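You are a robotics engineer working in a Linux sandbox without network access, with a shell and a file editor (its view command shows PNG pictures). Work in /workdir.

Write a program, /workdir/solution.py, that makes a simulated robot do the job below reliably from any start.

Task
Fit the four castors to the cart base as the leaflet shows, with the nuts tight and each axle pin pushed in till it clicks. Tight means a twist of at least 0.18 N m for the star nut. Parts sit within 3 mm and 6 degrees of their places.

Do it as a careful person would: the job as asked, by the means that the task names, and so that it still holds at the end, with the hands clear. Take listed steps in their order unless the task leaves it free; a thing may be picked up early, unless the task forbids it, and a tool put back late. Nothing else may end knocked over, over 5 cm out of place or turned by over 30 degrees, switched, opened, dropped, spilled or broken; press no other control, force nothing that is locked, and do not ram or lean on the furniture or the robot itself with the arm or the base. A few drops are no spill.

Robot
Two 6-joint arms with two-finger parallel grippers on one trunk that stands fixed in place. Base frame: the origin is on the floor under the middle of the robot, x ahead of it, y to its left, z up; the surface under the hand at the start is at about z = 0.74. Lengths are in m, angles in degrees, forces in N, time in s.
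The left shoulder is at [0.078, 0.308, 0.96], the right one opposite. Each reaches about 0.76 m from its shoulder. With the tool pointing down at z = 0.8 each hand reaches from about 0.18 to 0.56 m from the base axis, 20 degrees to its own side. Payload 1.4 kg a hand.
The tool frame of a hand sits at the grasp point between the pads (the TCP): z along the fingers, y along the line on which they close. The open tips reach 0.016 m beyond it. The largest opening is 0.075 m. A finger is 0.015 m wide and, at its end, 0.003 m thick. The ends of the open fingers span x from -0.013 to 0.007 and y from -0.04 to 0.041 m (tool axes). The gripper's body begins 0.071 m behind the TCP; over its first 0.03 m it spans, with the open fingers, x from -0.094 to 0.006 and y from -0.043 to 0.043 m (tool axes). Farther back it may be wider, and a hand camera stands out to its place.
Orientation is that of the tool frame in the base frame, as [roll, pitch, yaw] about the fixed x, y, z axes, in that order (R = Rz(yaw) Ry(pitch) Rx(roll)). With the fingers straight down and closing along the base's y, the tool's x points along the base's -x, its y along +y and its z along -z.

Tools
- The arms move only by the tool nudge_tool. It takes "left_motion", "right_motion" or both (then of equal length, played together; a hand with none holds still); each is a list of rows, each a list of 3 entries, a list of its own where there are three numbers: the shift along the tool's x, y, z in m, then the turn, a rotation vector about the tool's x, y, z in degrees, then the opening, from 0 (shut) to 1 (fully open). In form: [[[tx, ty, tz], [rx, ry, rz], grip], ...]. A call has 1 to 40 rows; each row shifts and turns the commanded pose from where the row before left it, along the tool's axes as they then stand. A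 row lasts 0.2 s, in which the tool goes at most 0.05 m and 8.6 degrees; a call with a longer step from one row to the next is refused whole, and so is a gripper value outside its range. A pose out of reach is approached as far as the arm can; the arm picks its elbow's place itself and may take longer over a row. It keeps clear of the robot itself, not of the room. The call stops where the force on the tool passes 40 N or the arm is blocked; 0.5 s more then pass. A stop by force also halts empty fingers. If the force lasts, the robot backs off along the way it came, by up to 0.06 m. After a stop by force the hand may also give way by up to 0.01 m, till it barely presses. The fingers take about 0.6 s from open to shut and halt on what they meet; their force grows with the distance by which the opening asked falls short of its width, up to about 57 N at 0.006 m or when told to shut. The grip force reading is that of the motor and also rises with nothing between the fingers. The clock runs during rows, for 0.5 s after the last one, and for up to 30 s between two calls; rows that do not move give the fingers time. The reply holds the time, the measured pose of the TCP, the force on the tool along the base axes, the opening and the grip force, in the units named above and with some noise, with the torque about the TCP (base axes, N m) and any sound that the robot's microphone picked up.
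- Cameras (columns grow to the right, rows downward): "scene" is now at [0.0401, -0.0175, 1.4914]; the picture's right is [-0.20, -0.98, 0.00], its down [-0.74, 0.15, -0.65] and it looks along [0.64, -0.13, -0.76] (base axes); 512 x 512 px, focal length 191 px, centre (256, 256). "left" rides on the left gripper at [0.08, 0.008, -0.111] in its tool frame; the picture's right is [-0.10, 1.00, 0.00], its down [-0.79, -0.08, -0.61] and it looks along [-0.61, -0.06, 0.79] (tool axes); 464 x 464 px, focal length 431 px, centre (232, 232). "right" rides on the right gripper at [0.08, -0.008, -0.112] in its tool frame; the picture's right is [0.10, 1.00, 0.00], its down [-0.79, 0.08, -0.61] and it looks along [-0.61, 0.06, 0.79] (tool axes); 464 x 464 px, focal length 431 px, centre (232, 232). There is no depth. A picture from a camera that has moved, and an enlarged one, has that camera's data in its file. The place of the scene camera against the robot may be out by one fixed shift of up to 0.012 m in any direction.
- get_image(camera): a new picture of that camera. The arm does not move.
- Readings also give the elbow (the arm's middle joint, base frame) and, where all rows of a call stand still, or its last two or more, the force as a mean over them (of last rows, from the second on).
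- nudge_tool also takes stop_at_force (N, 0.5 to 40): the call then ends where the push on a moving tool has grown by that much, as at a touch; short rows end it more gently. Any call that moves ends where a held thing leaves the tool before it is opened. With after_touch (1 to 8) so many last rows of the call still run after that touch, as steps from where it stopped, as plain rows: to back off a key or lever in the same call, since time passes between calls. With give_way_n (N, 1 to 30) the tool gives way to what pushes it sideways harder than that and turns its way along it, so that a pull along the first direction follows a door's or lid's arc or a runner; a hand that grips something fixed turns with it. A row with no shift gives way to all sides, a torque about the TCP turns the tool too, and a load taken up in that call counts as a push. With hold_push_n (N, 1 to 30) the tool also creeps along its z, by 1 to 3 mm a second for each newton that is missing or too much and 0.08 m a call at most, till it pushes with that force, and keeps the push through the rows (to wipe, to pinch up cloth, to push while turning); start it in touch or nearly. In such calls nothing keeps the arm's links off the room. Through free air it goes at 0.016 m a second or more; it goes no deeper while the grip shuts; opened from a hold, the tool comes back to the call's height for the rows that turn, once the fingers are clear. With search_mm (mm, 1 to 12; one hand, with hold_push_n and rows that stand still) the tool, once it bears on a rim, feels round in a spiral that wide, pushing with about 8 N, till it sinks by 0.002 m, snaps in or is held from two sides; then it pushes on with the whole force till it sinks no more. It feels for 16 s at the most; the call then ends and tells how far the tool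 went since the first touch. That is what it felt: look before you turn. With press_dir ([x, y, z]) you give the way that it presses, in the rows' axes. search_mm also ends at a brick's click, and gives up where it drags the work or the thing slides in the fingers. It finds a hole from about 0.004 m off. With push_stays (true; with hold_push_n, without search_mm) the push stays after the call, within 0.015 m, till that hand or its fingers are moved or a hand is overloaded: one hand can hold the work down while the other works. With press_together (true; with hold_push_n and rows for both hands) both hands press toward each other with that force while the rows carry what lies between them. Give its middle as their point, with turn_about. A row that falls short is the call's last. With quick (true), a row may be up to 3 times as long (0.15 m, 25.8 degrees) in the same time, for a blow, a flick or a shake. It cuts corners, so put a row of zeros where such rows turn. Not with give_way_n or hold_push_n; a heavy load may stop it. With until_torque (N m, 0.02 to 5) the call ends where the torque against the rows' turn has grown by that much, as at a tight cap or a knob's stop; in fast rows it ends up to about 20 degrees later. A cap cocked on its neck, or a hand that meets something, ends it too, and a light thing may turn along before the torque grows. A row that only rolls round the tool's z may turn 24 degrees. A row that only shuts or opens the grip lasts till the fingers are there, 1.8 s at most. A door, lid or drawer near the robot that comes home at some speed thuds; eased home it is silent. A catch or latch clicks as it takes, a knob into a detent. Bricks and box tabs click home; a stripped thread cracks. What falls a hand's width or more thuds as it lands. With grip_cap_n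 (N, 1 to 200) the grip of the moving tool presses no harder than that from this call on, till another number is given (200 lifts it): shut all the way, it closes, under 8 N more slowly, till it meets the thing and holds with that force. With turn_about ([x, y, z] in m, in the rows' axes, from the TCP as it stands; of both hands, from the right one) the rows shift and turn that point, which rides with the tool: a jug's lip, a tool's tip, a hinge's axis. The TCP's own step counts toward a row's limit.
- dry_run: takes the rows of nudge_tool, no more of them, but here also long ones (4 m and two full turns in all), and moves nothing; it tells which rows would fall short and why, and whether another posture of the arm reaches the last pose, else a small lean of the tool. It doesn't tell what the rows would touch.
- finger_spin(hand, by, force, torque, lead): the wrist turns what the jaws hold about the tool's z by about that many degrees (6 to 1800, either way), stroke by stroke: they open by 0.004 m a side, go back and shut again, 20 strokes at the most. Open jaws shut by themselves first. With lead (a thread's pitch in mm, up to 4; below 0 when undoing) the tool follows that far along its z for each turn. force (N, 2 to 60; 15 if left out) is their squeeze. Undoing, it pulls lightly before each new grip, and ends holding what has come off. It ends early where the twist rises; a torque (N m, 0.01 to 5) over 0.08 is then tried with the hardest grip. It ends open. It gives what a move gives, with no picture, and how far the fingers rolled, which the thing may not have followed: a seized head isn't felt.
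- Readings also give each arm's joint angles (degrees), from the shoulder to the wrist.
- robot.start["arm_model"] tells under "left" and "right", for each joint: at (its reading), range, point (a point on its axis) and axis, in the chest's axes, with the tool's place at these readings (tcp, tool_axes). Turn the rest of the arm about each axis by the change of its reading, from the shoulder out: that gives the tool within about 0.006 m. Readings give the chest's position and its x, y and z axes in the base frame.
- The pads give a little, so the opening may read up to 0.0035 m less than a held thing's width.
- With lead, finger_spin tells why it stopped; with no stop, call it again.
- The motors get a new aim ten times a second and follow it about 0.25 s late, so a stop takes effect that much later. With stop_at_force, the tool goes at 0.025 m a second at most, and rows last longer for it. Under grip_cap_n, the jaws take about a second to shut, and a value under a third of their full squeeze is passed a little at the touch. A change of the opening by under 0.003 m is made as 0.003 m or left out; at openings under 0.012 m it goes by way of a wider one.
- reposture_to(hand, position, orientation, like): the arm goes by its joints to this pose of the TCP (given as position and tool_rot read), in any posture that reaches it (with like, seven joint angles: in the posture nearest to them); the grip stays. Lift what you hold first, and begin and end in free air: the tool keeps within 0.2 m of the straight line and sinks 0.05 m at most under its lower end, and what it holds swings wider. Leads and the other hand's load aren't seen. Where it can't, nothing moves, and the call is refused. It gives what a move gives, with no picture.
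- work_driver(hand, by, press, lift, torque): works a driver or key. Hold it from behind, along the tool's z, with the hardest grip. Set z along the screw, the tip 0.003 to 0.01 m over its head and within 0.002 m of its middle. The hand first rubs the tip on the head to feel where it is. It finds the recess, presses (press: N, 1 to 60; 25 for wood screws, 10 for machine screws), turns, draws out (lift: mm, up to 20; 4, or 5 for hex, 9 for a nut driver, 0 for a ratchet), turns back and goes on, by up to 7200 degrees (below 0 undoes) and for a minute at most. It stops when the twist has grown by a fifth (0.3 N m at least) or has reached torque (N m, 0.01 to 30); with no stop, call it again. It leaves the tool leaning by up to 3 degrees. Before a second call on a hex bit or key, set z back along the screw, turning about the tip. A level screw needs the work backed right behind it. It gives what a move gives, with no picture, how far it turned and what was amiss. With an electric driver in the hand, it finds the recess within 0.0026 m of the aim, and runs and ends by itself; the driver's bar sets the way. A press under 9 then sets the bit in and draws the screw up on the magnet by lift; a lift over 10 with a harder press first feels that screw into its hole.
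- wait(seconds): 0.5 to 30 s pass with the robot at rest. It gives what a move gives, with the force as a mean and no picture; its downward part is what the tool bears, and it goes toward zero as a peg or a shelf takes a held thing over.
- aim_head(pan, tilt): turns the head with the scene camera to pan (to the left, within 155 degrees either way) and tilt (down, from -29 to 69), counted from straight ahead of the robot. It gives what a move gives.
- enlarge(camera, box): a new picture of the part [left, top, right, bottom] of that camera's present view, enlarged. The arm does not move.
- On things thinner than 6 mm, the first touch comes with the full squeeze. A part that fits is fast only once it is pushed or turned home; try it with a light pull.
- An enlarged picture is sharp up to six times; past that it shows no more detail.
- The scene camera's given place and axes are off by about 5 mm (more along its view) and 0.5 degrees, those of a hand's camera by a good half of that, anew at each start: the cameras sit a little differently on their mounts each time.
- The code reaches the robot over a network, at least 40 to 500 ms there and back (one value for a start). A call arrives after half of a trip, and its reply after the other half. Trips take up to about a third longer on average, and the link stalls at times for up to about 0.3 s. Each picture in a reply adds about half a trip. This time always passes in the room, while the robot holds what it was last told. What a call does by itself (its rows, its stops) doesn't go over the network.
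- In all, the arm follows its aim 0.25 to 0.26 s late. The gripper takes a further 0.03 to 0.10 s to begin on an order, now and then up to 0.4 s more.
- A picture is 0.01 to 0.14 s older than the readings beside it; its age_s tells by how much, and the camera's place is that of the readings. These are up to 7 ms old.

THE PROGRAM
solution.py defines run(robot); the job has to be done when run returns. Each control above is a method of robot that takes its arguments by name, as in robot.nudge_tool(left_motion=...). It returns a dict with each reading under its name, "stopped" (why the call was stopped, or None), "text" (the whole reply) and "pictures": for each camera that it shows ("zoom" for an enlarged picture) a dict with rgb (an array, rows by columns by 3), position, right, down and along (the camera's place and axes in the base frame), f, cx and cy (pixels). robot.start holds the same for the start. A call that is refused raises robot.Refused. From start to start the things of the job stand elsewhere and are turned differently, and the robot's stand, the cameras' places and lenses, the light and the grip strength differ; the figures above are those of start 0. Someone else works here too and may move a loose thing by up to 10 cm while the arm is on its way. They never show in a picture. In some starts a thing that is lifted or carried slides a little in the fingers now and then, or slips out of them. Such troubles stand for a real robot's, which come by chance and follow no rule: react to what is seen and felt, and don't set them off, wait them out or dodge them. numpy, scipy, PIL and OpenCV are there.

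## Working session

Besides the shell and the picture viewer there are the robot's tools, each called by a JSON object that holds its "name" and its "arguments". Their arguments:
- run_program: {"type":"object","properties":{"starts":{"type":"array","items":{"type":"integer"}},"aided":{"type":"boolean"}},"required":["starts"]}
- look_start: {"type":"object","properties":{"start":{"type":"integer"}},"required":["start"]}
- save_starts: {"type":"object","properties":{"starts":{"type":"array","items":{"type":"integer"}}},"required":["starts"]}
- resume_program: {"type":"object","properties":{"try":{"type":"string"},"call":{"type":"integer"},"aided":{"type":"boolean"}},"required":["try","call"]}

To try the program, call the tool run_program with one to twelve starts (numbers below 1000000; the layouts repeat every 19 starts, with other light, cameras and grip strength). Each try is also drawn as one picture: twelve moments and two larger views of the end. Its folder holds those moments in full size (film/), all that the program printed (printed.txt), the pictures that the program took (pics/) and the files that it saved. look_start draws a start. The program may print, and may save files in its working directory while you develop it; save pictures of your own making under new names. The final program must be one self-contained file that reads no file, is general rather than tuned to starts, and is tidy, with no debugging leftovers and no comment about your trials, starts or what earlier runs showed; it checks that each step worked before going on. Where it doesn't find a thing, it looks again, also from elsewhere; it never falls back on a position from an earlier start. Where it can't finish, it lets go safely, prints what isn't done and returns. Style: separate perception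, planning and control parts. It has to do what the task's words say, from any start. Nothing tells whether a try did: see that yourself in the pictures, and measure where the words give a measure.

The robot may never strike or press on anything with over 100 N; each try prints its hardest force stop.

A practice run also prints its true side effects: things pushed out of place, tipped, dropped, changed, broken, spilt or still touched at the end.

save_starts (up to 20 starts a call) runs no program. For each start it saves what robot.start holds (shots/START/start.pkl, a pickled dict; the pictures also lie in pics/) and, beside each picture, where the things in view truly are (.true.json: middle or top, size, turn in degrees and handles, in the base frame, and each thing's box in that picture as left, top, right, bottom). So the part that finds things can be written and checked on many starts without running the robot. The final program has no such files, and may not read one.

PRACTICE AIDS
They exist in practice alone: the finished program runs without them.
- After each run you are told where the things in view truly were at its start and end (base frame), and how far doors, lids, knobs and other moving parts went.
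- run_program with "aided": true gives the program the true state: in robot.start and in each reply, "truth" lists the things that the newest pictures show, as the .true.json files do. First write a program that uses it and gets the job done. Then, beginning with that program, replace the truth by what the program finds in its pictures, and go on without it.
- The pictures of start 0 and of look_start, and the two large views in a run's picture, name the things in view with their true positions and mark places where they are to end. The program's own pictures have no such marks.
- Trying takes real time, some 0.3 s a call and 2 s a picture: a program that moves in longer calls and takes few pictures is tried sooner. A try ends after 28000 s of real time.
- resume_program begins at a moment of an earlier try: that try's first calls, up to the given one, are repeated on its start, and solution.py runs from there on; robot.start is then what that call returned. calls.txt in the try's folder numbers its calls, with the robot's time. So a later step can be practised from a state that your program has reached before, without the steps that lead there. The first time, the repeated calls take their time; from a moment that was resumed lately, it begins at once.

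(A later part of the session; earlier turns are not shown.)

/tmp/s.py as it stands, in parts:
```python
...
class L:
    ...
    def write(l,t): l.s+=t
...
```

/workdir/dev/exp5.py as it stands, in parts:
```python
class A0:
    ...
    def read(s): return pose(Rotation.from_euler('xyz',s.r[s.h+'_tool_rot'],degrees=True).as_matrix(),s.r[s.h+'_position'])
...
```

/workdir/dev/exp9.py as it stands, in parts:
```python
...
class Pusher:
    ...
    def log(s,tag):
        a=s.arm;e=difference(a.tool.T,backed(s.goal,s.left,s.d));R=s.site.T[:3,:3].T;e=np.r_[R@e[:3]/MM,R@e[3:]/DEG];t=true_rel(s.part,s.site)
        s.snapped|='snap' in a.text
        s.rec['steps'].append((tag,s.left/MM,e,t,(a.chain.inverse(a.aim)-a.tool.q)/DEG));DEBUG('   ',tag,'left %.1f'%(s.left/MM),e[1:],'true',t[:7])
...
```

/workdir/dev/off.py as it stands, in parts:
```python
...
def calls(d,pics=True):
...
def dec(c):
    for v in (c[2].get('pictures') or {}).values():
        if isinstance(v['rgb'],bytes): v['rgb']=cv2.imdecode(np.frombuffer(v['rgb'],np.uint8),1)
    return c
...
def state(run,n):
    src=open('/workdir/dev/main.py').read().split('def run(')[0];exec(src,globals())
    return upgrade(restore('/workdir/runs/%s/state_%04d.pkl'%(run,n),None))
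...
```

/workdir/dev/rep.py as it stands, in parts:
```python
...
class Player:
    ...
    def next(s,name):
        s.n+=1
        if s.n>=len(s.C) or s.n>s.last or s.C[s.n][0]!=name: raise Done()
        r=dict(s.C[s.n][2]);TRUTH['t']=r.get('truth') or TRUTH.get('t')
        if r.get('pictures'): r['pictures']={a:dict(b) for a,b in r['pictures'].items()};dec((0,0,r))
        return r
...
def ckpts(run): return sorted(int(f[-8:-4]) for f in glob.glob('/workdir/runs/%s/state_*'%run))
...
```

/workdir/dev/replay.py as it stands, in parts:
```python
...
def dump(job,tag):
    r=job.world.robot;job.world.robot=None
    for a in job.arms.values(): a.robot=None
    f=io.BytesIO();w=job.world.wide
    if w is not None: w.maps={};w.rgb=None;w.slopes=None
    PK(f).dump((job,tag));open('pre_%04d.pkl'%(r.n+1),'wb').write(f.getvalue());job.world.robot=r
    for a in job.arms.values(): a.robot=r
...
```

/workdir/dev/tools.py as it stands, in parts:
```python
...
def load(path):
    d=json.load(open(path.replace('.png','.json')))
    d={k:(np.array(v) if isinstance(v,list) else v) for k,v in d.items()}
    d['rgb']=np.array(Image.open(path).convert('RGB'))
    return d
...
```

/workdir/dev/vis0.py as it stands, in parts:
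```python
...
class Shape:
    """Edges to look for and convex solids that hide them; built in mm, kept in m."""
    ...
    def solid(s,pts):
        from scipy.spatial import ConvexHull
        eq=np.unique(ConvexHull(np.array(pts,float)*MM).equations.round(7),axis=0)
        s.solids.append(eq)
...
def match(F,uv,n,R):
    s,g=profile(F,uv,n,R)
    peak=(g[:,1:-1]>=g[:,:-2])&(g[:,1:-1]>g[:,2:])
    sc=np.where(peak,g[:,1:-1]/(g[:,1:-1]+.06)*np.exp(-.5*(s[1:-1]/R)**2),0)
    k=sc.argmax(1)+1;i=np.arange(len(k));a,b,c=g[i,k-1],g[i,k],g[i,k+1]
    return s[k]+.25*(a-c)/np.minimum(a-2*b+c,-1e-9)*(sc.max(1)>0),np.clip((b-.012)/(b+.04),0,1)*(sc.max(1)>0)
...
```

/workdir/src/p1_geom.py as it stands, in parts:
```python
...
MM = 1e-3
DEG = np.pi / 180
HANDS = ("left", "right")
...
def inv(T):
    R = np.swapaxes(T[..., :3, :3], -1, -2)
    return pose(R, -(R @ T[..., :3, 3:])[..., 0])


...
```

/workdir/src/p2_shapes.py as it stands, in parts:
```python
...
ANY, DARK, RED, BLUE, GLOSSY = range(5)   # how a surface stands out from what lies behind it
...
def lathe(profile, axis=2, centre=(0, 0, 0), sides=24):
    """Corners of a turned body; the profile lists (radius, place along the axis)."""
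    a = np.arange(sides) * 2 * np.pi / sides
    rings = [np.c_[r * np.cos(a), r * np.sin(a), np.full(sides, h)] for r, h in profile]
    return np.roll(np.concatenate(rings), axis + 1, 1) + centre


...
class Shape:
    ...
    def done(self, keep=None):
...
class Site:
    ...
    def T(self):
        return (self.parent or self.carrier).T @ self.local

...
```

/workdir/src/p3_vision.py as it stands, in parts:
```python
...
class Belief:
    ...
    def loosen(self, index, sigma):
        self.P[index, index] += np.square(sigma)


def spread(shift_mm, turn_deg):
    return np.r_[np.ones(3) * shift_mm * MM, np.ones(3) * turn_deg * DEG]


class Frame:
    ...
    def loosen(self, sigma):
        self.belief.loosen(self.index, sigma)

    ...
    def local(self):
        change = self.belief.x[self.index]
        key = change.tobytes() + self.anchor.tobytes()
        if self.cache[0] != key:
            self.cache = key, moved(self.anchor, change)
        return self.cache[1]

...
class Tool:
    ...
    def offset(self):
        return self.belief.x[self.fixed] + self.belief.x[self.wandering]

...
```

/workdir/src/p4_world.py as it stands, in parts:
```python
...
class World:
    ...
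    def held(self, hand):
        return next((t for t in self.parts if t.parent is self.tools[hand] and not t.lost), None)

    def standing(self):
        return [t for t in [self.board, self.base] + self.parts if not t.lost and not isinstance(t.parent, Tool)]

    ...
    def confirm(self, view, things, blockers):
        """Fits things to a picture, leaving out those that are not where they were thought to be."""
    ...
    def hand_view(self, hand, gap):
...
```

View /workdir/pics/m.png

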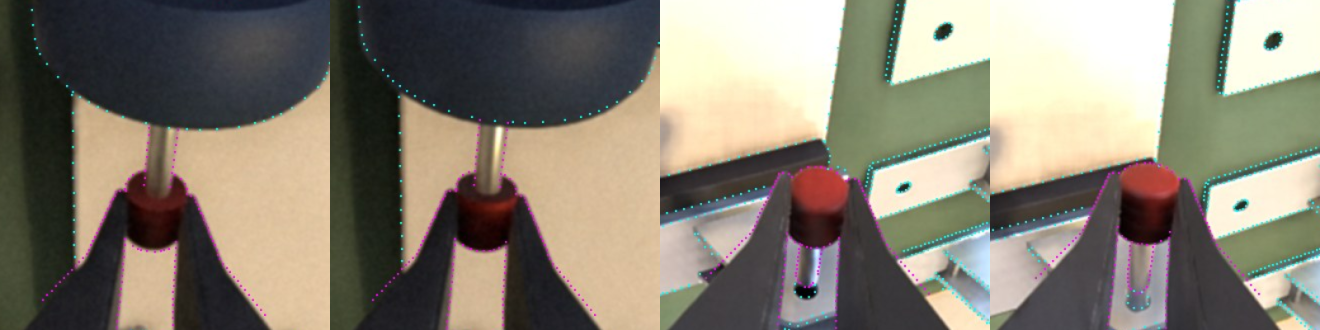

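```bash
cd /workdir && sed -n 1,96p src/p2*.py; sed -n 116,364p src/p3*.py
```

```text
# ---------------------------------------------------------------- models of the kit (drawn in mm)

ANY, DARK, RED, BLUE, GLOSSY = range(5)   # how a surface stands out from what lies behind it


def block(xs, ys, zs):
    return np.array([(x, y, z) for x in xs for y in ys for z in zs], float)


def lathe(profile, axis=2, centre=(0, 0, 0), sides=24):
    """Corners of a turned body; the profile lists (radius, place along the axis)."""
    a = np.arange(sides) * 2 * np.pi / sides
    rings = [np.c_[r * np.cos(a), r * np.sin(a), np.full(sides, h)] for r, h in profile]
    return np.roll(np.concatenate(rings), axis + 1, 1) + centre


class Solid:
    def __init__(self, corners):
        self.hull = ConvexHull(np.asarray(corners, float) * MM)
        self.corners = self.hull.points[self.hull.vertices]
        self.planes = np.unique(self.hull.equations.round(7), axis=0)
        self.centre = (self.corners.min(0) + self.corners.max(0)) / 2
        self.radius = np.linalg.norm(self.corners - self.centre, axis=1).max()

    def depth(self, P):
        return -(P @ self.planes[:, :3].T + self.planes[:, 3]).max(1)

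    def hides(self, eye, P, margin):
        """Which sight lines from the eye to the points P pass through the solid, grown by the margin."""
        a = self.planes[:, :3] @ eye + self.planes[:, 3] - margin
        b = P @ self.planes[:, :3].T + self.planes[:, 3] - margin
        t = a / np.where(a == b, 1e-12, a - b)
        enter = np.where(a > 0, np.where(b >= 0, 2, t), 0).max(1)
        return enter < np.where((a <= 0) & (b > 0), t, 1).min(1)


class Shape:
    """Convex solids, with points on their edges: place, direction, both face normals, tone, crease weight."""

    def __init__(self):
        self.solids, self.rows, self.owner = [], [], []

    def solid(self, corners, tone=ANY, step=2.5, crease=.5):
        solid = Solid(corners)
        hull, due = solid.hull, .5
        for i, face in enumerate(hull.simplices if tone is not None else []):
            for k, j in enumerate(hull.neighbors[i]):
                n, m = hull.equations[i, :3], hull.equations[j, :3]
                if j < i or n @ m > .99999:
                    continue
                a, b = hull.points[np.delete(face, k)]
                length = np.linalg.norm(b - a)
                count, due = divmod(due + length / (step * MM), 1)
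                for s in (np.arange(count) + .5) / max(count, 1):
                    self.rows.append(np.r_[a + s * (b - a), (b - a) / length, n, m, tone, crease * (n @ m < .8)])
                    self.owner.append(len(self.solids))
        self.solids.append(solid)
        return self

    def ring(self, centre, radius, axis, facing=1, count=12, weight=1.):
        """The rim of a hole or of a patch of colour on a flat face."""
        normal = np.eye(3)[axis] * facing
        for spoke in lathe([(1, 0)], axis, sides=count):
            self.rows.append(np.r_[(centre + radius * spoke) * MM, np.cross(normal, spoke), normal, normal, ANY, weight])
            self.owner.append(-1)
        return self

    def glossy_top(self):
        """Marks the rim of the top face, which is black from afar but may shine from near by."""
        for row in self.rows:
            row[12] = GLOSSY if max(row[8], row[11]) > .9 else row[12]
        return self

    def done(self, keep=None):
        rows, owner = np.reshape(self.rows, (-1, 14)), np.array(self.owner)
        for i, solid in enumerate(self.solids):
            free = (owner == i) | (owner < 0) | (solid.depth(rows[:, :3]) < -.05 * MM)
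            rows, owner = rows[free], owner[free]
        self.rows = rows[keep(rows[:, :3] / MM)] if keep else rows
        corners = np.concatenate([s.corners for s in self.solids])
        self.corners = corners[ConvexHull(corners).vertices]
        self.centre = (corners.min(0) + corners.max(0)) / 2
        self.radius = np.linalg.norm(corners - self.centre, axis=1).max()
        return self

    def outline(self, eye):
        """Edge points that face the eye: place, direction, inward direction, tone and weight."""
        P, D, n, m = self.rows[:, :12].reshape(-1, 4, 3).transpose(1, 0, 2)
        front, other = ((eye - P) * n).sum(1) > 0, ((eye - P) * m).sum(1) > 0
        rim = front != other
        weight = np.where(rim, 1, front * self.rows[:, 13])
        rows = np.c_[P, D, -n - m, self.rows[:, 12] * rim, weight][weight > 0]
        for solid in self.solids:
            rows = rows[~solid.hides(eye, rows[:, :3], -.15 * MM)]
# ---------------------------------------------------------------- perception: pictures

def camera_pose(picture):
    axes = np.array([picture["right"], picture["down"], picture["along"]]).T
    return pose(Rotation.from_matrix(axes).as_matrix(), picture["position"])


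class View:
    """A picture with its camera: projects edges and finds them again in the pixels."""
    OPPONENT = np.array([[1 / 3, 1 / 3, 1 / 3], [2.5, -2.5, 0], [-.75, -.75, 1.5]], np.float32).T
    TONES = np.array([[0, 0, 0], [-1, .6, .67], [0, .5, 0], [0, -.4, 1.3]], np.float32)
    BORDER = 96
    HAND_ROWS = 365   # a hand camera sees only the gripper below this row

    def __init__(self, picture, camera, near=False):
        self.camera, self.f, self.near = camera, picture["f"], near
        self.centre = np.array([picture["cx"], picture["cy"]])
        self.rgb = cv2.GaussianBlur(picture["rgb"].astype(np.float32), (0, 0), .7)
        self.limit = np.array([self.rgb.shape[1], self.HAND_ROWS if near else self.rgb.shape[0]])
        self.slopes, self.maps = None, {}

    def pixels(self, P, T=None):
        Y = apply(inv(self.camera.T if T is None else T), P)
        return self.f * Y[..., :2] / np.maximum(Y[..., 2:], .01) + self.centre

    def inside(self, uv, margin=3):
        return ((uv > margin) & (uv < self.limit - margin)).all(-1)

    def on_plane(self, uv, z):
        T = self.camera.T
        ray = T[:3, :3] @ np.r_[(uv - self.centre) / self.f, 1]
        return T[:3, 3] + ray * (z - T[2, 3]) / ray[2]

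    def edges(self, shape, T, blockers=(), clip=True, swell=0.):
        """Visible edge points of a shape: place, pixel, inward normal in the picture, tone, weight."""
        C = self.camera.T
        rows = shape.outline(apply(inv(T), C[:3, 3]))
        rows[rows[:, 9] == GLOSSY, 9] = ANY if self.near else DARK
        P = apply(T, rows[:, :3])
        uv = self.pixels(P + swell * (P - apply(T, shape.centre)), C)
        seen = self.inside(uv) if clip else np.ones(len(P), bool)
        for other, into, margin in blockers:
            eye, Q = apply(into, C[:3, 3]), apply(into, P)
            rays = (Q - eye) / np.linalg.norm(Q - eye, axis=1)[:, None]
            for solid in other.solids:
                near = seen & (np.linalg.norm(np.cross(rays, solid.centre - eye), axis=1) < solid.radius + margin)
                if near.any():
                    seen[near] = ~solid.hides(eye, Q[near], margin)
        rows, P, uv = rows[seen], P[seen], uv[seen]
        along, inward = (self.pixels(P + 1e-4 * rows[:, k:k + 3] @ T[:3, :3].T, C) - self.pixels(P, C) for k in (3, 6))
        normal = along[:, ::-1] * (-1, 1) / (np.linalg.norm(along, axis=1)[:, None] + 1e-12)
        normal *= np.where((normal * inward).sum(1) < 0, -1, 1)[:, None]
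        return np.c_[P, uv, normal, rows[:, 9:]]

    def contrast(self, step, tone):
        """Strength of a step in log colour, for the tone that is expected on its inner side."""
        step = step @ self.OPPONENT
        return np.where(tone == ANY, np.linalg.norm(step, axis=-1), (step * self.TONES[tone]).sum(-1))

    def match(self, edges, reach):
        """For each edge point, the distance along its normal to the likeliest edge, and how clear that is."""
        uv, normal = edges[:, None, 3:5], edges[:, None, 5:7]
        s = np.arange(-reach - 1, reach + 1.1, .5)
        profile = 0
        for aside in (-1.5, 0, 1.5):
            at = (uv + s[:, None] * normal + aside * normal[..., ::-1] * (1, -1) - .5).astype(np.float32)
            profile = profile + cv2.remap(self.rgb, at[..., 0], at[..., 1], cv2.INTER_LINEAR,
                                          borderMode=cv2.BORDER_REPLICATE) / 3
        step = profile[:, 2:] - profile[:, :-2]
        slope = np.linalg.norm(step, axis=2)
        strength = self.contrast(step / (profile[:, 1:-1] + 12), edges[:, 7:8].astype(int))[:, 1:-1].clip(0)
        peak = (slope[:, 1:-1] >= slope[:, :-2]) & (slope[:, 1:-1] > slope[:, 2:])
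        merit = peak * strength / (strength + .06) * np.exp(-.5 * (s[2:-2] / reach) ** 2)
        i, k = np.arange(len(edges)), merit.argmax(1)
        a, b, c = slope[i, k], slope[i, k + 1], slope[i, k + 2]
        found = merit[i, k] > 0
        clear = ((strength[i, k] - .012) / (strength[i, k] + .04)).clip(0)
        return found * (s[k + 2] + .25 * (a - c) / np.minimum(a - 2 * b + c, -1e-9)), found * clear

    def darkness(self, solid, T, others):
        """The share of a solid's outline that is filled with black which none of the other things accounts for."""
        uv = self.pixels(apply(T, solid.corners))
        rings = [uv.mean(0) + s * (uv - uv.mean(0)) for s in (.3, .55, .8, 1.6, 2, 2.4)]
        inner, outer = (np.clip(np.concatenate(r), 0, self.limit - 1).astype(int) for r in (rings[:3], rings[3:]))
        black, around = (self.contrast(np.log(self.rgb[at[:, 1], at[:, 0]] + 12), DARK) for at in (inner, outer))
        taken = np.zeros(self.rgb.shape[:2], np.uint8)
        for other in others:
            for piece in other.shape.solids:
                cv2.fillConvexPoly(taken, cv2.convexHull(self.pixels(apply(other.T, piece.corners)).astype(np.int32)), 1)
        return np.mean((black > np.percentile(around, 55) + .12) & (taken[inner[:, 1], inner[:, 0]] == 0))

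    def response(self, tone, sector):
        """Half-size map of how well an edge of this tone and direction fits at each pixel."""
        key = tone, sector % (8 if tone == ANY else 16)
        if key not in self.maps:
            if self.slopes is None:
                half = np.log(cv2.resize(self.rgb, None, fx=.5, fy=.5, interpolation=cv2.INTER_AREA) + 12)
                self.slopes = cv2.Sobel(half, -1, 1, 0) / 8, cv2.Sobel(half, -1, 0, 1) / 8
            (dx, dy), c, s = self.slopes, np.float32(np.cos(sector * np.pi / 8)), np.float32(np.sin(sector * np.pi / 8))
            fit = (self.contrast(dx * c + dy * s, tone) - np.abs(self.contrast(dy * c - dx * s, tone))).clip(0)
            fit = cv2.GaussianBlur(cv2.dilate(fit / (fit + .05), np.ones((3, 3))), (0, 0), 1)
            fit[self.limit[1] // 2:] = .25
            self.maps[key] = np.pad(fit, self.BORDER, constant_values=.25)
        return self.maps[key]

    def slide(self, edges, span, count=80, peaks=1):
        """The best shifts in pixels, within the span, of a set of edge points, each with its score."""
        span = min(int(span / 2) + 1, self.BORDER * 2 // 3)
        cells = (edges[:, 3:5] / 2).astype(int) + self.BORDER - span
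        usable = ((cells >= 0) & (cells < self.limit // 2 + 2 * (self.BORDER - span))).all(1)
        if usable.sum() < max(8, len(edges) / 2):
            return [(0., np.zeros(2))]
        weight = np.cumsum(edges[:, 8] * usable)
        picked = np.searchsorted(weight, (np.arange(count) + .5) / count * weight[-1])
        sectors = np.round(heading(edges[picked, 5:7]) * 8 / np.pi)
        total = np.zeros((2 * span + 1, 2 * span + 1), np.float32)
        for u, v, tone, sector in np.c_[cells[picked], edges[picked, 7], sectors].astype(int).tolist():
            total += self.response(tone, sector)[v:v + 2 * span + 1, u:u + 2 * span + 1]
        best = []
        for _ in range(peaks):
            _, top, _, at = cv2.minMaxLoc(total)
            best.append((top / count, 2. * (np.array(at) - span)))
            cv2.circle(total, at, 12, 0, -1)
        return best


class Fit:
    """Corrects the belief until the edges of the given things lie on those of one picture."""
    NOISE = 1.2

    def __init__(self, view, things, blockers):
        self.view, self.things, self.blockers = view, things, blockers
        self.belief = view.camera.belief
        self.prior = self.belief.x.copy()
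        self.scores, self.counts, self.information = {}, {}, None

    def edges(self, things=None):
        """The visible edge points of each thing."""
        view, eye = self.view, self.view.camera.T[:3, 3]
        poses = {b: b.T for b in self.blockers + self.things}
        rays = {b: apply(T, b.shape.centre) - eye for b, T in poses.items()}
        cones = {b: (r / np.linalg.norm(r), np.arcsin(min(1, b.shape.radius / np.linalg.norm(r)))) for b, r in rays.items()}

        def overlap(a, b):
            return np.arccos(np.clip(a[0] @ b[0], -1, 1)) < a[1] + b[1]

        field = view.camera.T[:3, :3] @ np.r_[(view.limit / 2 - view.centre) / view.f, 1]
        field = field / np.linalg.norm(field), np.arctan(np.linalg.norm(view.limit) / 2 / view.f)
        found = {}
        for thing in things or self.things:
            if overlap(cones[thing], field):
                others = [(b.shape, inv(poses[b]), (.8 if b.kind == "finger" else -.3) * MM) for b in self.blockers
                          if b is not thing and overlap(cones[b], cones[thing])]
                edges = view.edges(thing.shape, poses[thing], others, swell=self.belief.x[thing.swell])
                if len(edges) > 3:
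                    found[thing] = edges
        return found

    def share(self, thing):
        """How much of a thing's outline is in the picture and not hidden."""
        return len(self.edges([thing]).get(thing, ())) / max(1, len(self.view.edges(thing.shape, thing.T, clip=False)))

    def jacobian(self, found):
        """Change of each edge point's pixel along its normal with each number of the belief."""
        C, camera = self.view.camera.T, self.view.camera.twists()
        blocks = []
        for thing, edges in found.items():
            Y, n = apply(inv(C), edges[:, :3]), edges[:, 5:7]
            g = (self.view.f / Y[:, 2:] * np.c_[n, -(n * Y[:, :2]).sum(1) / Y[:, 2]]) @ C[:3, :3].T
            blocks.append(np.c_[g, np.cross(edges[:, :3], g)] @ (thing.twists() - camera))
            blocks[-1][:, thing.swell[0]] = (g * (edges[:, :3] - thing.middle)).sum(1)
        return np.concatenate(blocks)

    def solve(self, J, distance, weight, scale):
        used = np.flatnonzero(np.abs(J).max(0) > 1e-6)
        J, P = J[:, used], self.belief.P
        target = distance + J @ (self.belief.x - self.prior)[used]
        error = distance
        for _ in range(3):
            w = weight / (1 + (error / scale) ** 2) ** 2 / self.NOISE ** 2
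            H = J.T @ (J * w[:, None])
            A = np.eye(len(used)) + H @ P[np.ix_(used, used)]
            change = P[:, used] @ np.linalg.solve(A, J.T @ (w * target))
            error = target - J @ change[used]
        self.belief.x[:] = self.prior + change
        self.information = used, A, H
        return error

    def doubt(self, found):
        """Typical uncertainty, in pixels, of where these edges lie."""
        J = self.jacobian(found)
        return np.sqrt(((J @ self.belief.P) * J).sum(1).mean())

    def jumps(self, found, span, peaks=1):
        """Slides and rolls the given edges over the picture as one; gives the beliefs with which they fit best."""
        edges = np.concatenate(list(found.values()))
        offset = edges[:, 3:5] - edges[:, 3:5].mean(0)
        grid = np.arange(-2, 3) if span > 24 else np.arange(-1, 2)
        trials, moves, beliefs = [], [], []
        for roll, zoom in product(grid * 1.5 * DEG, grid * .02):
            move = zoom * offset + roll * offset[:, ::-1] * (-1, 1)
            trial = edges.copy()
            trial[:, 3:5] += move
            trials += [(score, move + slid) for score, slid in self.view.slide(trial, span, 150, min(peaks, 2))]
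        for _, move in sorted(trials, key=lambda t: -t[0]):
            if len(moves) < peaks and all(np.abs(move - other).mean() > 5 for other in moves):
                moves.append(move)
                self.solve(self.jacobian(found), (move * edges[:, 5:7]).sum(1), edges[:, 8], 1e3)
                beliefs.append(self.belief.x.copy())
                self.undo()
        return beliefs

    def lock(self, span=12):
        """Finds the edges as far off as the belief allows; the greater the doubt, the more starts are tried."""
        found = self.edges()
        doubt = self.doubt(found) if found else 0
        if doubt < 2:
            return self.refine()
        starts, ends = self.jumps(found, span + 3 * doubt, 1 if doubt < 8 else 4), []
        for start in starts if len(starts) > 1 else []:
            self.belief.x[:] = start
            self.refine((16, 12, 9, 7, 5, 3))
            ends.append((sum(score * self.counts[t] for t, score in self.scores.items()), self.belief.x.copy()))
        self.belief.x[:] = max(ends, key=lambda e: e[0])[1] if ends else starts[0]
        self.refine()

    def refine(self, reaches=(7, 5, 4, 3, 2, 2)):
        self.scores, self.counts = {}, {}
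        for reach in reaches:
            found = self.edges()
            if not found:
                return
            edges = np.concatenate(list(found.values()))
            distance, clear = self.view.match(edges, reach)
            error = self.solve(self.jacobian(found), distance, clear * edges[:, 8], .35 * reach + .2)
        hits = clear * np.exp(-.5 * (error / .8) ** 2)
        ends = np.cumsum([len(e) for e in found.values()])[:-1]
        self.counts = {t: e[:, 8].sum() for t, e in found.items()}
        self.scores = {t: np.average(h, weights=found[t][:, 8]) for t, h in zip(found, np.split(hits, ends))}

    def keep(self):
        if self.information:
            (used, A, H), P = self.information, self.belief.P
            P -= P[:, used] @ np.linalg.solve(A, H) @ P[used]
            P[:] = (P + P.T) / 2

    def undo(self):
        self.belief.x[:] = self.prior
        self.information = None
```

```bash
cd /workdir && sed -n 1,70p src/p3*.py | grep -v '^$' | sed -n 2,70p; grep -n "def state" -A8 dev/off.py; cat > dev/pintilt.py <<'E'
exec(open('/workdir/dev/off.py').read());exec(open('/workdir/dev/rep.py').read())
import re
def collect(run):
    L=open('/workdir/runs/%s/log.txt'%run).read().split('\n')
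    first=int(next(l for l in L if 'TRIAL' in l).split(']')[0][1:]);ck=max(k for k in ckpts(run) if k<first)
    c=calls(run,False);out=[]
    stop=next((int(l.split(']')[0][1:]) for l in L if int(re.match(r'\[(\d+)',l).group(1) if re.match(r'\[\d',l) else 0)>first and ('placed' in l or 'drop pin' in l or 'TROUBLE' in l)),len(c))
    for l in L:
        m=re.match(r'\[(\d+)\] look ',l)
        if m and ck<int(m.group(1))<stop-4: out.append(int(m.group(1)))
    gates=[int(l.split(']')[0][1:]) for l in L if 'TRIAL' in l]
    job=state(run,ck);W=job.world;hand=next(h for h in HANDS if W.held(h));pin=W.held(hand);res=[]
    for g in gates:
        ns=[n for n in out if n<=g][-3:]
        if g>=stop-4 or len(ns)<3: continue
        for k,n in enumerate(ns):
            r=c[n][2];t=min((t for t in r['truth'] if t['name']=='axle pin'),key=lambda t:np.linalg.norm(np.array(t['centre'])-r[hand+'_position']),default=None)
            if t and np.linalg.norm(np.array(t['centre'])-r[hand+'_position'])<.06: res.append((k,n,c[n],t['tilt']-90,r[hand+'_finger_gap']))
    return ck,hand,res
if __name__=='__main__':
    D={}
    for st in (110,111,112,113,114,115,116,117,118,120,121):
        run='024_start%d'%st;ck,hand,res=collect(run);D[run]=ck,hand,res[:42];print(run,ck,len(res))
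    pickle.dump(D,open('/tmp/pins.pkl','wb'))
E
python3 dev/pintilt.py
```

```text
class Belief:
    """One Gaussian over the small corrections of every frame and joint."""
    def __init__(self):
        self.x, self.P = np.zeros(0), np.zeros((0, 0))
    def claim(self, count):
        self.x, self.P = np.pad(self.x, (0, count)), np.pad(self.P, (0, count))
        return np.arange(len(self.x) - count, len(self.x))
    def reset(self, index, sigma):
        self.x[index] = self.P[index] = self.P[:, index] = 0
        self.loosen(index, sigma)
    def loosen(self, index, sigma):
        self.P[index, index] += np.square(sigma)
def spread(shift_mm, turn_deg):
    return np.r_[np.ones(3) * shift_mm * MM, np.ones(3) * turn_deg * DEG]
class Frame:
    """A pose that rides on a parent, known up to a correction in the belief; with a shape, a thing."""
    SWELL = dict(pin=.03, nut=.012, wheel=.003, fork=.002)   # how much larger or smaller light may make a thing look
    def __init__(self, belief, kind=None, shape=None):
        self.belief, self.index, self.swell = belief, belief.claim(6), belief.claim(1)
        self.kind, self.shape = kind, shape or SHAPES.get(kind)
        self.parent, self.anchor, self.cache = None, np.eye(4), (None, None)
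        self.lost, self.sighted, self.score = True, False, 0.
    def put(self, T, parent, sigma):
        self.parent, self.anchor = parent, inv(parent.T) @ T if parent else T
        self.lost = self.sighted = False
        self.belief.reset(self.index, sigma)
        self.belief.reset(self.swell, self.SWELL.get(self.kind, 0))
        return self
    def loosen(self, sigma):
        self.belief.loosen(self.index, sigma)
    @property
    def local(self):
        change = self.belief.x[self.index]
        key = change.tobytes() + self.anchor.tobytes()
        if self.cache[0] != key:
            self.cache = key, moved(self.anchor, change)
        return self.cache[1]
    @property
    def T(self):
        return self.parent.T @ self.local if self.parent else self.local
    @property
    def middle(self):
        return apply(self.T, self.shape.centre)
    def twists(self):
        """How the frame moves, as speed at the origin and spin, with each number of the belief."""
        S = self.parent.twists() if self.parent else np.zeros((6, len(self.belief.x)))
        R = self.parent.T[:3, :3] if self.parent else np.eye(3)
        S[:, self.index] = np.block([[R, np.cross(self.T[:3, 3], R.T).T], [0 * R, R]])
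        return S
67:def state(run,n):
68-    src=open('/workdir/dev/main.py').read().split('def run(')[0];exec(src,globals())
69-    return upgrade(restore('/workdir/runs/%s/state_%04d.pkl'%(run,n),None))
70-def topview(W,box,sc=2,out=None):
71-    t=Terrain(W);(i,j),(k,m)=t.cells(np.array([box[:2],box[2:]]));h=np.clip((t.heights[i:k,j:m]-.735)/.05,0,1)[::-1,::-1]
72-    return cv2.resize(cv2.applyColorMap((h*255).astype(np.uint8),cv2.COLORMAP_VIRIDIS)[...,::-1],None,fx=sc,fy=sc,interpolation=cv2.INTER_NEAREST)
73-_CALLS={}
74-def pre(run,n):
75-    """job, arm, sought just before call n (a look), with the robot set to give that picture"""Traceback (most recent call last):
  File "/workdir/dev/pintilt.py", line 23, in <module>
    run='024_start%d'%st;ck,hand,res=collect(run);D[run]=ck,hand,res[:42];print(run,ck,len(res))
                                     ~~~~~~~^^^^^
  File "/workdir/dev/pintilt.py", line 17, in collect
    r=c[n][2];t=min((t for t in r['truth'] if t['name']=='axle pin'),key=lambda t:np.linalg.norm(np.array(t['centre'])-r[hand+'_position']),default=None)
                ~~~^^^^^^^^^^^^^^^^^^^^^^^^^^^^^^^^^^^^^^^^^^^^^^^^^^^^^^^^^^^^^^^^^^^^^^^^^^^^^^^^^^^^^^^^^^^^^^^^^^^^^^^^^^^^^^^^^^^^^^^^^^^^^^^^^^^^^^
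  File "/workdir/dev/pintilt.py", line 17, in <lambda>
    r=c[n][2];t=min((t for t in r['truth'] if t['name']=='axle pin'),key=lambda t:np.linalg.norm(np.array(t['centre'])-r[hand+'_position']),default=None)
                                                                                                                       ~^^^^^^^^^^^^^^^^^^
KeyError: 'right_position'
```

```bash
cd /workdir && python3 - <<'E'
s=open('dev/pintilt.py').read()
s=s.replace("r=c[n][2];t=min(","r=dict(next(c[j][2] for j in range(n,0,-1) if hand+'_position' in c[j][2]),truth=c[n][2]['truth']);t=min(")
open('dev/pintilt.py','w').write(s)
E
python3 dev/pintilt.py | tr '\n' ';'; cat > dev/pintilt2.py <<'E'
exec(open('/workdir/dev/off.py').read());exec(open('/workdir/dev/rep.py').read())
D=pickle.load(open('/tmp/pins.pkl','rb'))
def model(shaft=27.2,cone=23.3,tip=1.5,head=13.3,step=2,crease=0):
    return (Shape().solid(lathe([(7, -head), (7, 0)], 0), RED, 1.5, crease)
            .solid(lathe([(2.93, 0), (2.93, cone), (tip, shaft)], 0, sides=16), step=step, crease=0).done())
class Bot:
    def get_image(s,camera): return dec(s.c)[2]
def study(shape,method,ks=(0,1,2),show=False):
    allr=[]
    for run,(ck,hand,res) in D.items():
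        job=JOBS[run];W=job.world;W.robot=bot=Bot();pin=W.held(hand);pin.shape=shape;x,P=W.belief.x.copy(),W.belief.P.copy();anchor=pin.anchor.copy();rows=[]
        for k,n,c,tilt,gap in res:
            if k not in ks: continue
            bot.c=c;W.belief.x[:]=x;W.belief.P[:]=P;pin.anchor=anchor.copy();off=W.tools[hand].offset.copy()
            view=W.hand_view(hand,gap);W.belief.x[:]=x
            blockers=W.standing()+W.holders+W.fingers[hand]+[pin]
            score=method(W,view,pin,blockers)
            rows.append((k,tilt,np.arcsin(pin.T[2,0])/DEG,score,pin.local[2,0]>0 if 0 else pin.local[0,0]>0,W.belief.x[pin.swell][0]))
        W.belief.x[:]=x;W.belief.P[:]=P;pin.anchor=anchor
        rows=np.array(rows,float);allr.append(rows)
        if show:
            for k in ks:
                r=rows[rows[:,0]==k];e=r[:,2]-r[:,1]
                print(run[-3:],'toward' if r[0,4] else 'away  ',k,'bias %5.1f sd %.1f'%(e.mean(),e.std()),'slope %.2f'%np.polyfit(r[:,1],r[:,2],1)[0],'score %.2f swell %.3f'%(r[:,3].mean(),r[:,5].mean()),r[:7,1].astype(int),r[:7,2].round().astype(int))
    A=np.concatenate(allr);out=''
    for side in (1,0):
        for k in ks:
            r=A[(A[:,4]==side)&(A[:,0]==k)];e=r[:,2]-r[:,1];out+=' | %s%d bias %4.1f sd %.1f'%('at'[side],k,e.mean(),e.std())
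    return out
JOBS={run:state(run,v[0]) for run,v in D.items()}
def loose(W,view,pin,blockers):
    pin.loosen(spread((.4,.1,.4),(.3,6,.3)));return W.confirm(view,[pin],blockers).get(pin,0)
if __name__=='__main__':
    t=time.time();print(study(model(),loose,(0,2),True),time.time()-t)
    for k in (dict(shaft=28,cone=24),dict(shaft=28.7,cone=24.7),dict(shaft=28.7,cone=24.7,step=.8),dict(shaft=28.7,cone=24.7,step=.8,crease=.5)): print(k,study(model(**k),loose,(0,2)))
E
python3 dev/pintilt2.py
```

```text
024_start110 330 99;024_start111 413 60;024_start112 319 24;024_start113 450 69;024_start114 369 30;024_start115 401 45;024_start116 306 78;024_start117 322 63;024_start118 351 45;024_start120 387 90;024_start121 314 87;110 toward 0 bias  -0.9 sd 1.3 slope 1.08 score 0.56 swell -0.005 [ 2 -2 -3 -4 -4 -4 -3] [ 0 -3 -5 -1 -5 -5 -5]
110 toward 2 bias   0.4 sd 0.7 slope 0.55 score 0.53 swell -0.005 [ 1 -2 -3 -4 -3 -3 -4] [ 0 -2 -2 -3 -3 -3 -3]
111 toward 0 bias   2.9 sd 1.6 slope 0.38 score 0.56 swell -0.012 [ 2 -2 -3 -3 -3 -4 -5] [ 2 -2 -3  0  0  0 -1]
111 toward 2 bias   5.3 sd 1.4 slope 0.04 score 0.61 swell -0.007 [ 0  0 -1 -1 -3 -3 -3] [2 3 4 3 2 2 3]
112 away   0 bias  -2.8 sd 4.1 slope 0.34 score 0.56 swell -0.006 [-2  1 -1 -1  2 -2  1] [ 1  2 -1  0 -5 -9 -6]
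112 away   2 bias  -4.8 sd 4.6 slope 0.39 score 0.60 swell -0.004 [-2  2 -3 -1  2 -1  2] [ 0  4 -7 -5 -9 -9 -6]
113 away   0 bias  -2.3 sd 4.0 slope 0.41 score 0.47 swell -0.011 [-2  0  2  1  1 -2  1] [ 1  1  3  2 -3 -1 -5]
113 away   2 bias  -2.8 sd 3.8 slope 0.18 score 0.52 swell -0.009 [-2  0  2  0  2 -1  2] [ 1  3  4  2 -4 -6 -3]
114 toward 0 bias   5.5 sd 3.4 slope -0.18 score 0.50 swell -0.012 [ 0 -7 -7 -7 -7 -6 -6] [-1 -3 -4 -3  1  1 -3]
114 toward 2 bias   6.8 sd 2.7 slope -0.39 score 0.53 swell -0.011 [ 0 -3 -4 -5 -5 -4 -4] [1 1 1 2 2 3 3]
115 toward 0 bias   1.7 sd 1.3 slope 0.46 score 0.54 swell 0.002 [ 1 -3 -3 -3 -3 -4 -3] [-1 -2 -2 -2 -1 -2 -1]
115 toward 2 bias   4.0 sd 3.6 slope -0.84 score 0.48 swell 0.002 [ 2 -2 -2 -2 -1 -2 -2] [ 0 -1 -1  0  0  1  1]
116 away   0 bias  -0.2 sd 2.7 slope 0.31 score 0.56 swell -0.013 [-1 -3  0 -1  2  0  1] [ 2 -1  1  0  3  0 -4]
116 away   2 bias  -1.7 sd 3.3 slope 0.94 score 0.59 swell -0.010 [-2 -1  0  0  2 -1  1] [ 0  0  1  2  3  0 -3]
117 away   0 bias  -2.7 sd 3.7 slope -0.52 score 0.55 swell -0.005 [-2  0  0  1 -2  1 -1] [ 0  1  0 -1 -1 -3  0]
117 away   2 bias  -3.3 sd 5.0 slope -1.09 score 0.56 swell -0.002 [-1  1 -1  2 -1  2 -1] [ 2  3  1 -4  1 -4 -4]
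118 away   0 bias  -1.7 sd 4.3 slope 0.14 score 0.60 swell -0.010 [-2 -4 -3  0  0  1 -2] [ 0 -2 -2  2  1  2 -1]
118 away   2 bias  -1.9 sd 4.1 slope 0.12 score 0.56 swell -0.008 [-2 -2 -1 -1 -1  3  0] [0 1 1 1 1 4 1]
120 toward 0 bias   5.7 sd 2.3 slope 0.22 score 0.57 swell -0.009 [ 2 -7 -6 -7 -6 -5 -3] [ 1 -2 -1 -2 -2 -1  0]
120 toward 2 bias   8.4 sd 2.4 slope 0.12 score 0.49 swell -0.006 [ 1 -6 -6 -6 -6 -5 -3] [3 1 1 2 2 2 3]
121 away   0 bias   0.6 sd 1.2 slope 0.61 score 0.62 swell -0.010 [-1 -4 -4 -4 -1 -1 -2] [-1 -2 -2 -2  0 -1 -1]
121 away   2 bias   1.0 sd 1.9 slope 0.72 score 0.61 swell -0.005 [-2 -2 -2 -2 -1 -1 -1] [-1  1  0  1  2  0  1]
 | t0 bias  2.8 sd 3.2 | t2 bias  4.9 sd 3.6 | a0 bias -1.4 sd 3.7 | a2 bias -2.1 sd 4.2 22.137006521224976
{'shaft': 28, 'cone': 24}  | t0 bias  4.4 sd 2.8 | t2 bias  5.1 sd 3.6 | a0 bias -1.7 sd 3.3 | a2 bias -2.4 sd 4.1
{'shaft': 28.7, 'cone': 24.7}  | t0 bias  4.1 sd 2.8 | t2 bias  5.1 sd 3.6 | a0 bias -2.1 sd 3.1 | a2 bias -2.2 sd 3.8
{'shaft': 28.7, 'cone': 24.7, 'step': 0.8}  | t0 bias  5.7 sd 3.2 | t2 bias  5.4 sd 4.4 | a0 bias -1.7 sd 3.7 | a2 bias -1.6 sd 4.6
{'shaft': 28.7, 'cone': 24.7, 'step': 0.8, 'crease': 0.5}  | t0 bias  3.3 sd 3.5 | t2 bias  2.7 sd 4.4 | a0 bias -1.4 sd 3.3 | a2 bias -1.7 sd 4.8
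```

```bash
cd /workdir && cat > /tmp/e.py <<'E'
src=open('/workdir/dev/pintilt2.py').read().split("if __name__")[0];exec(src)
for run,(ck,hand,res) in D.items():
    job=JOBS[run];W=job.world;W.robot=bot=Bot();pin=W.held(hand);x=W.belief.x.copy();o=[]
    for k,n,c,tilt,gap in res[:3]:
        bot.c=c;W.hand_view(hand,gap);W.belief.x[:]=x;T=W.tools[hand].T
        o.append([tilt]+[np.arcsin((T@L)[2,0])/DEG for L in (pin.anchor,pin.local,inv(job.arms[hand].grip.T))])
    print(run[-3:],'toward' if pin.local[0,0]>0 else 'away  ','true/anchor/local/grip',np.mean(o,0),'shift',x[pin.index][:3]/MM,'sigma',np.sqrt(W.belief.P[pin.index,pin.index])/spread(1,1))
E
python3 /tmp/e.py
```

```text
110 toward true/anchor/local/grip [1.33 0.43 0.   0.43] shift [0.84 0.11 0.44] sigma [0.56 0.14 1.05 1.97 1.58 0.58]
111 toward true/anchor/local/grip [ 0.67 -0.96  0.06 -0.96] shift [-0.56 -0.1  -0.24] sigma [0.62 0.15 1.06 1.87 1.23 0.86]
112 away   true/anchor/local/grip [-2.   -2.9  -0.46 -2.9 ] shift [0.05 0.04 0.1 ] sigma [0.71 0.19 0.98 1.93 1.36 0.89]
113 away   true/anchor/local/grip [-2.   -1.42 -0.05 -1.42] shift [-0.09  0.01  0.07] sigma [0.71 0.19 0.97 1.91 1.16 0.86]
114 toward true/anchor/local/grip [ 0.   -1.89 -0.07 -1.89] shift [-0.71  0.01 -0.32] sigma [0.6  0.17 1.04 1.87 1.34 0.9 ]
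115 toward true/anchor/local/grip [1.67 0.04 0.12 0.04] shift [-0.21 -0.1  -0.11] sigma [0.6  0.19 1.03 1.94 2.16 0.85]
116 away   true/anchor/local/grip [-1.33 -1.64 -0.15 -1.64] shift [-0.28 -0.04 -0.03] sigma [0.72 0.21 0.97 1.92 1.09 0.93]
117 away   true/anchor/local/grip [-1.67 -1.64 -0.01 -1.64] shift [0.16 0.03 0.18] sigma [0.69 0.14 0.98 1.91 0.92 0.75]
118 away   true/anchor/local/grip [-2.   -1.7   0.19 -1.7 ] shift [-0.23 -0.04 -0.03] sigma [0.72 0.2  0.98 1.92 1.07 0.9 ]
120 toward true/anchor/local/grip [1.33 0.32 0.17 0.32] shift [0.19 0.02 0.09] sigma [0.61 0.16 1.06 1.98 1.62 0.66]
121 away   true/anchor/local/grip [-1.67 -2.58 -0.63 -2.58] shift [-0.08 -0.02  0.08] sigma [0.72 0.16 0.97 1.91 0.97 0.79]
```

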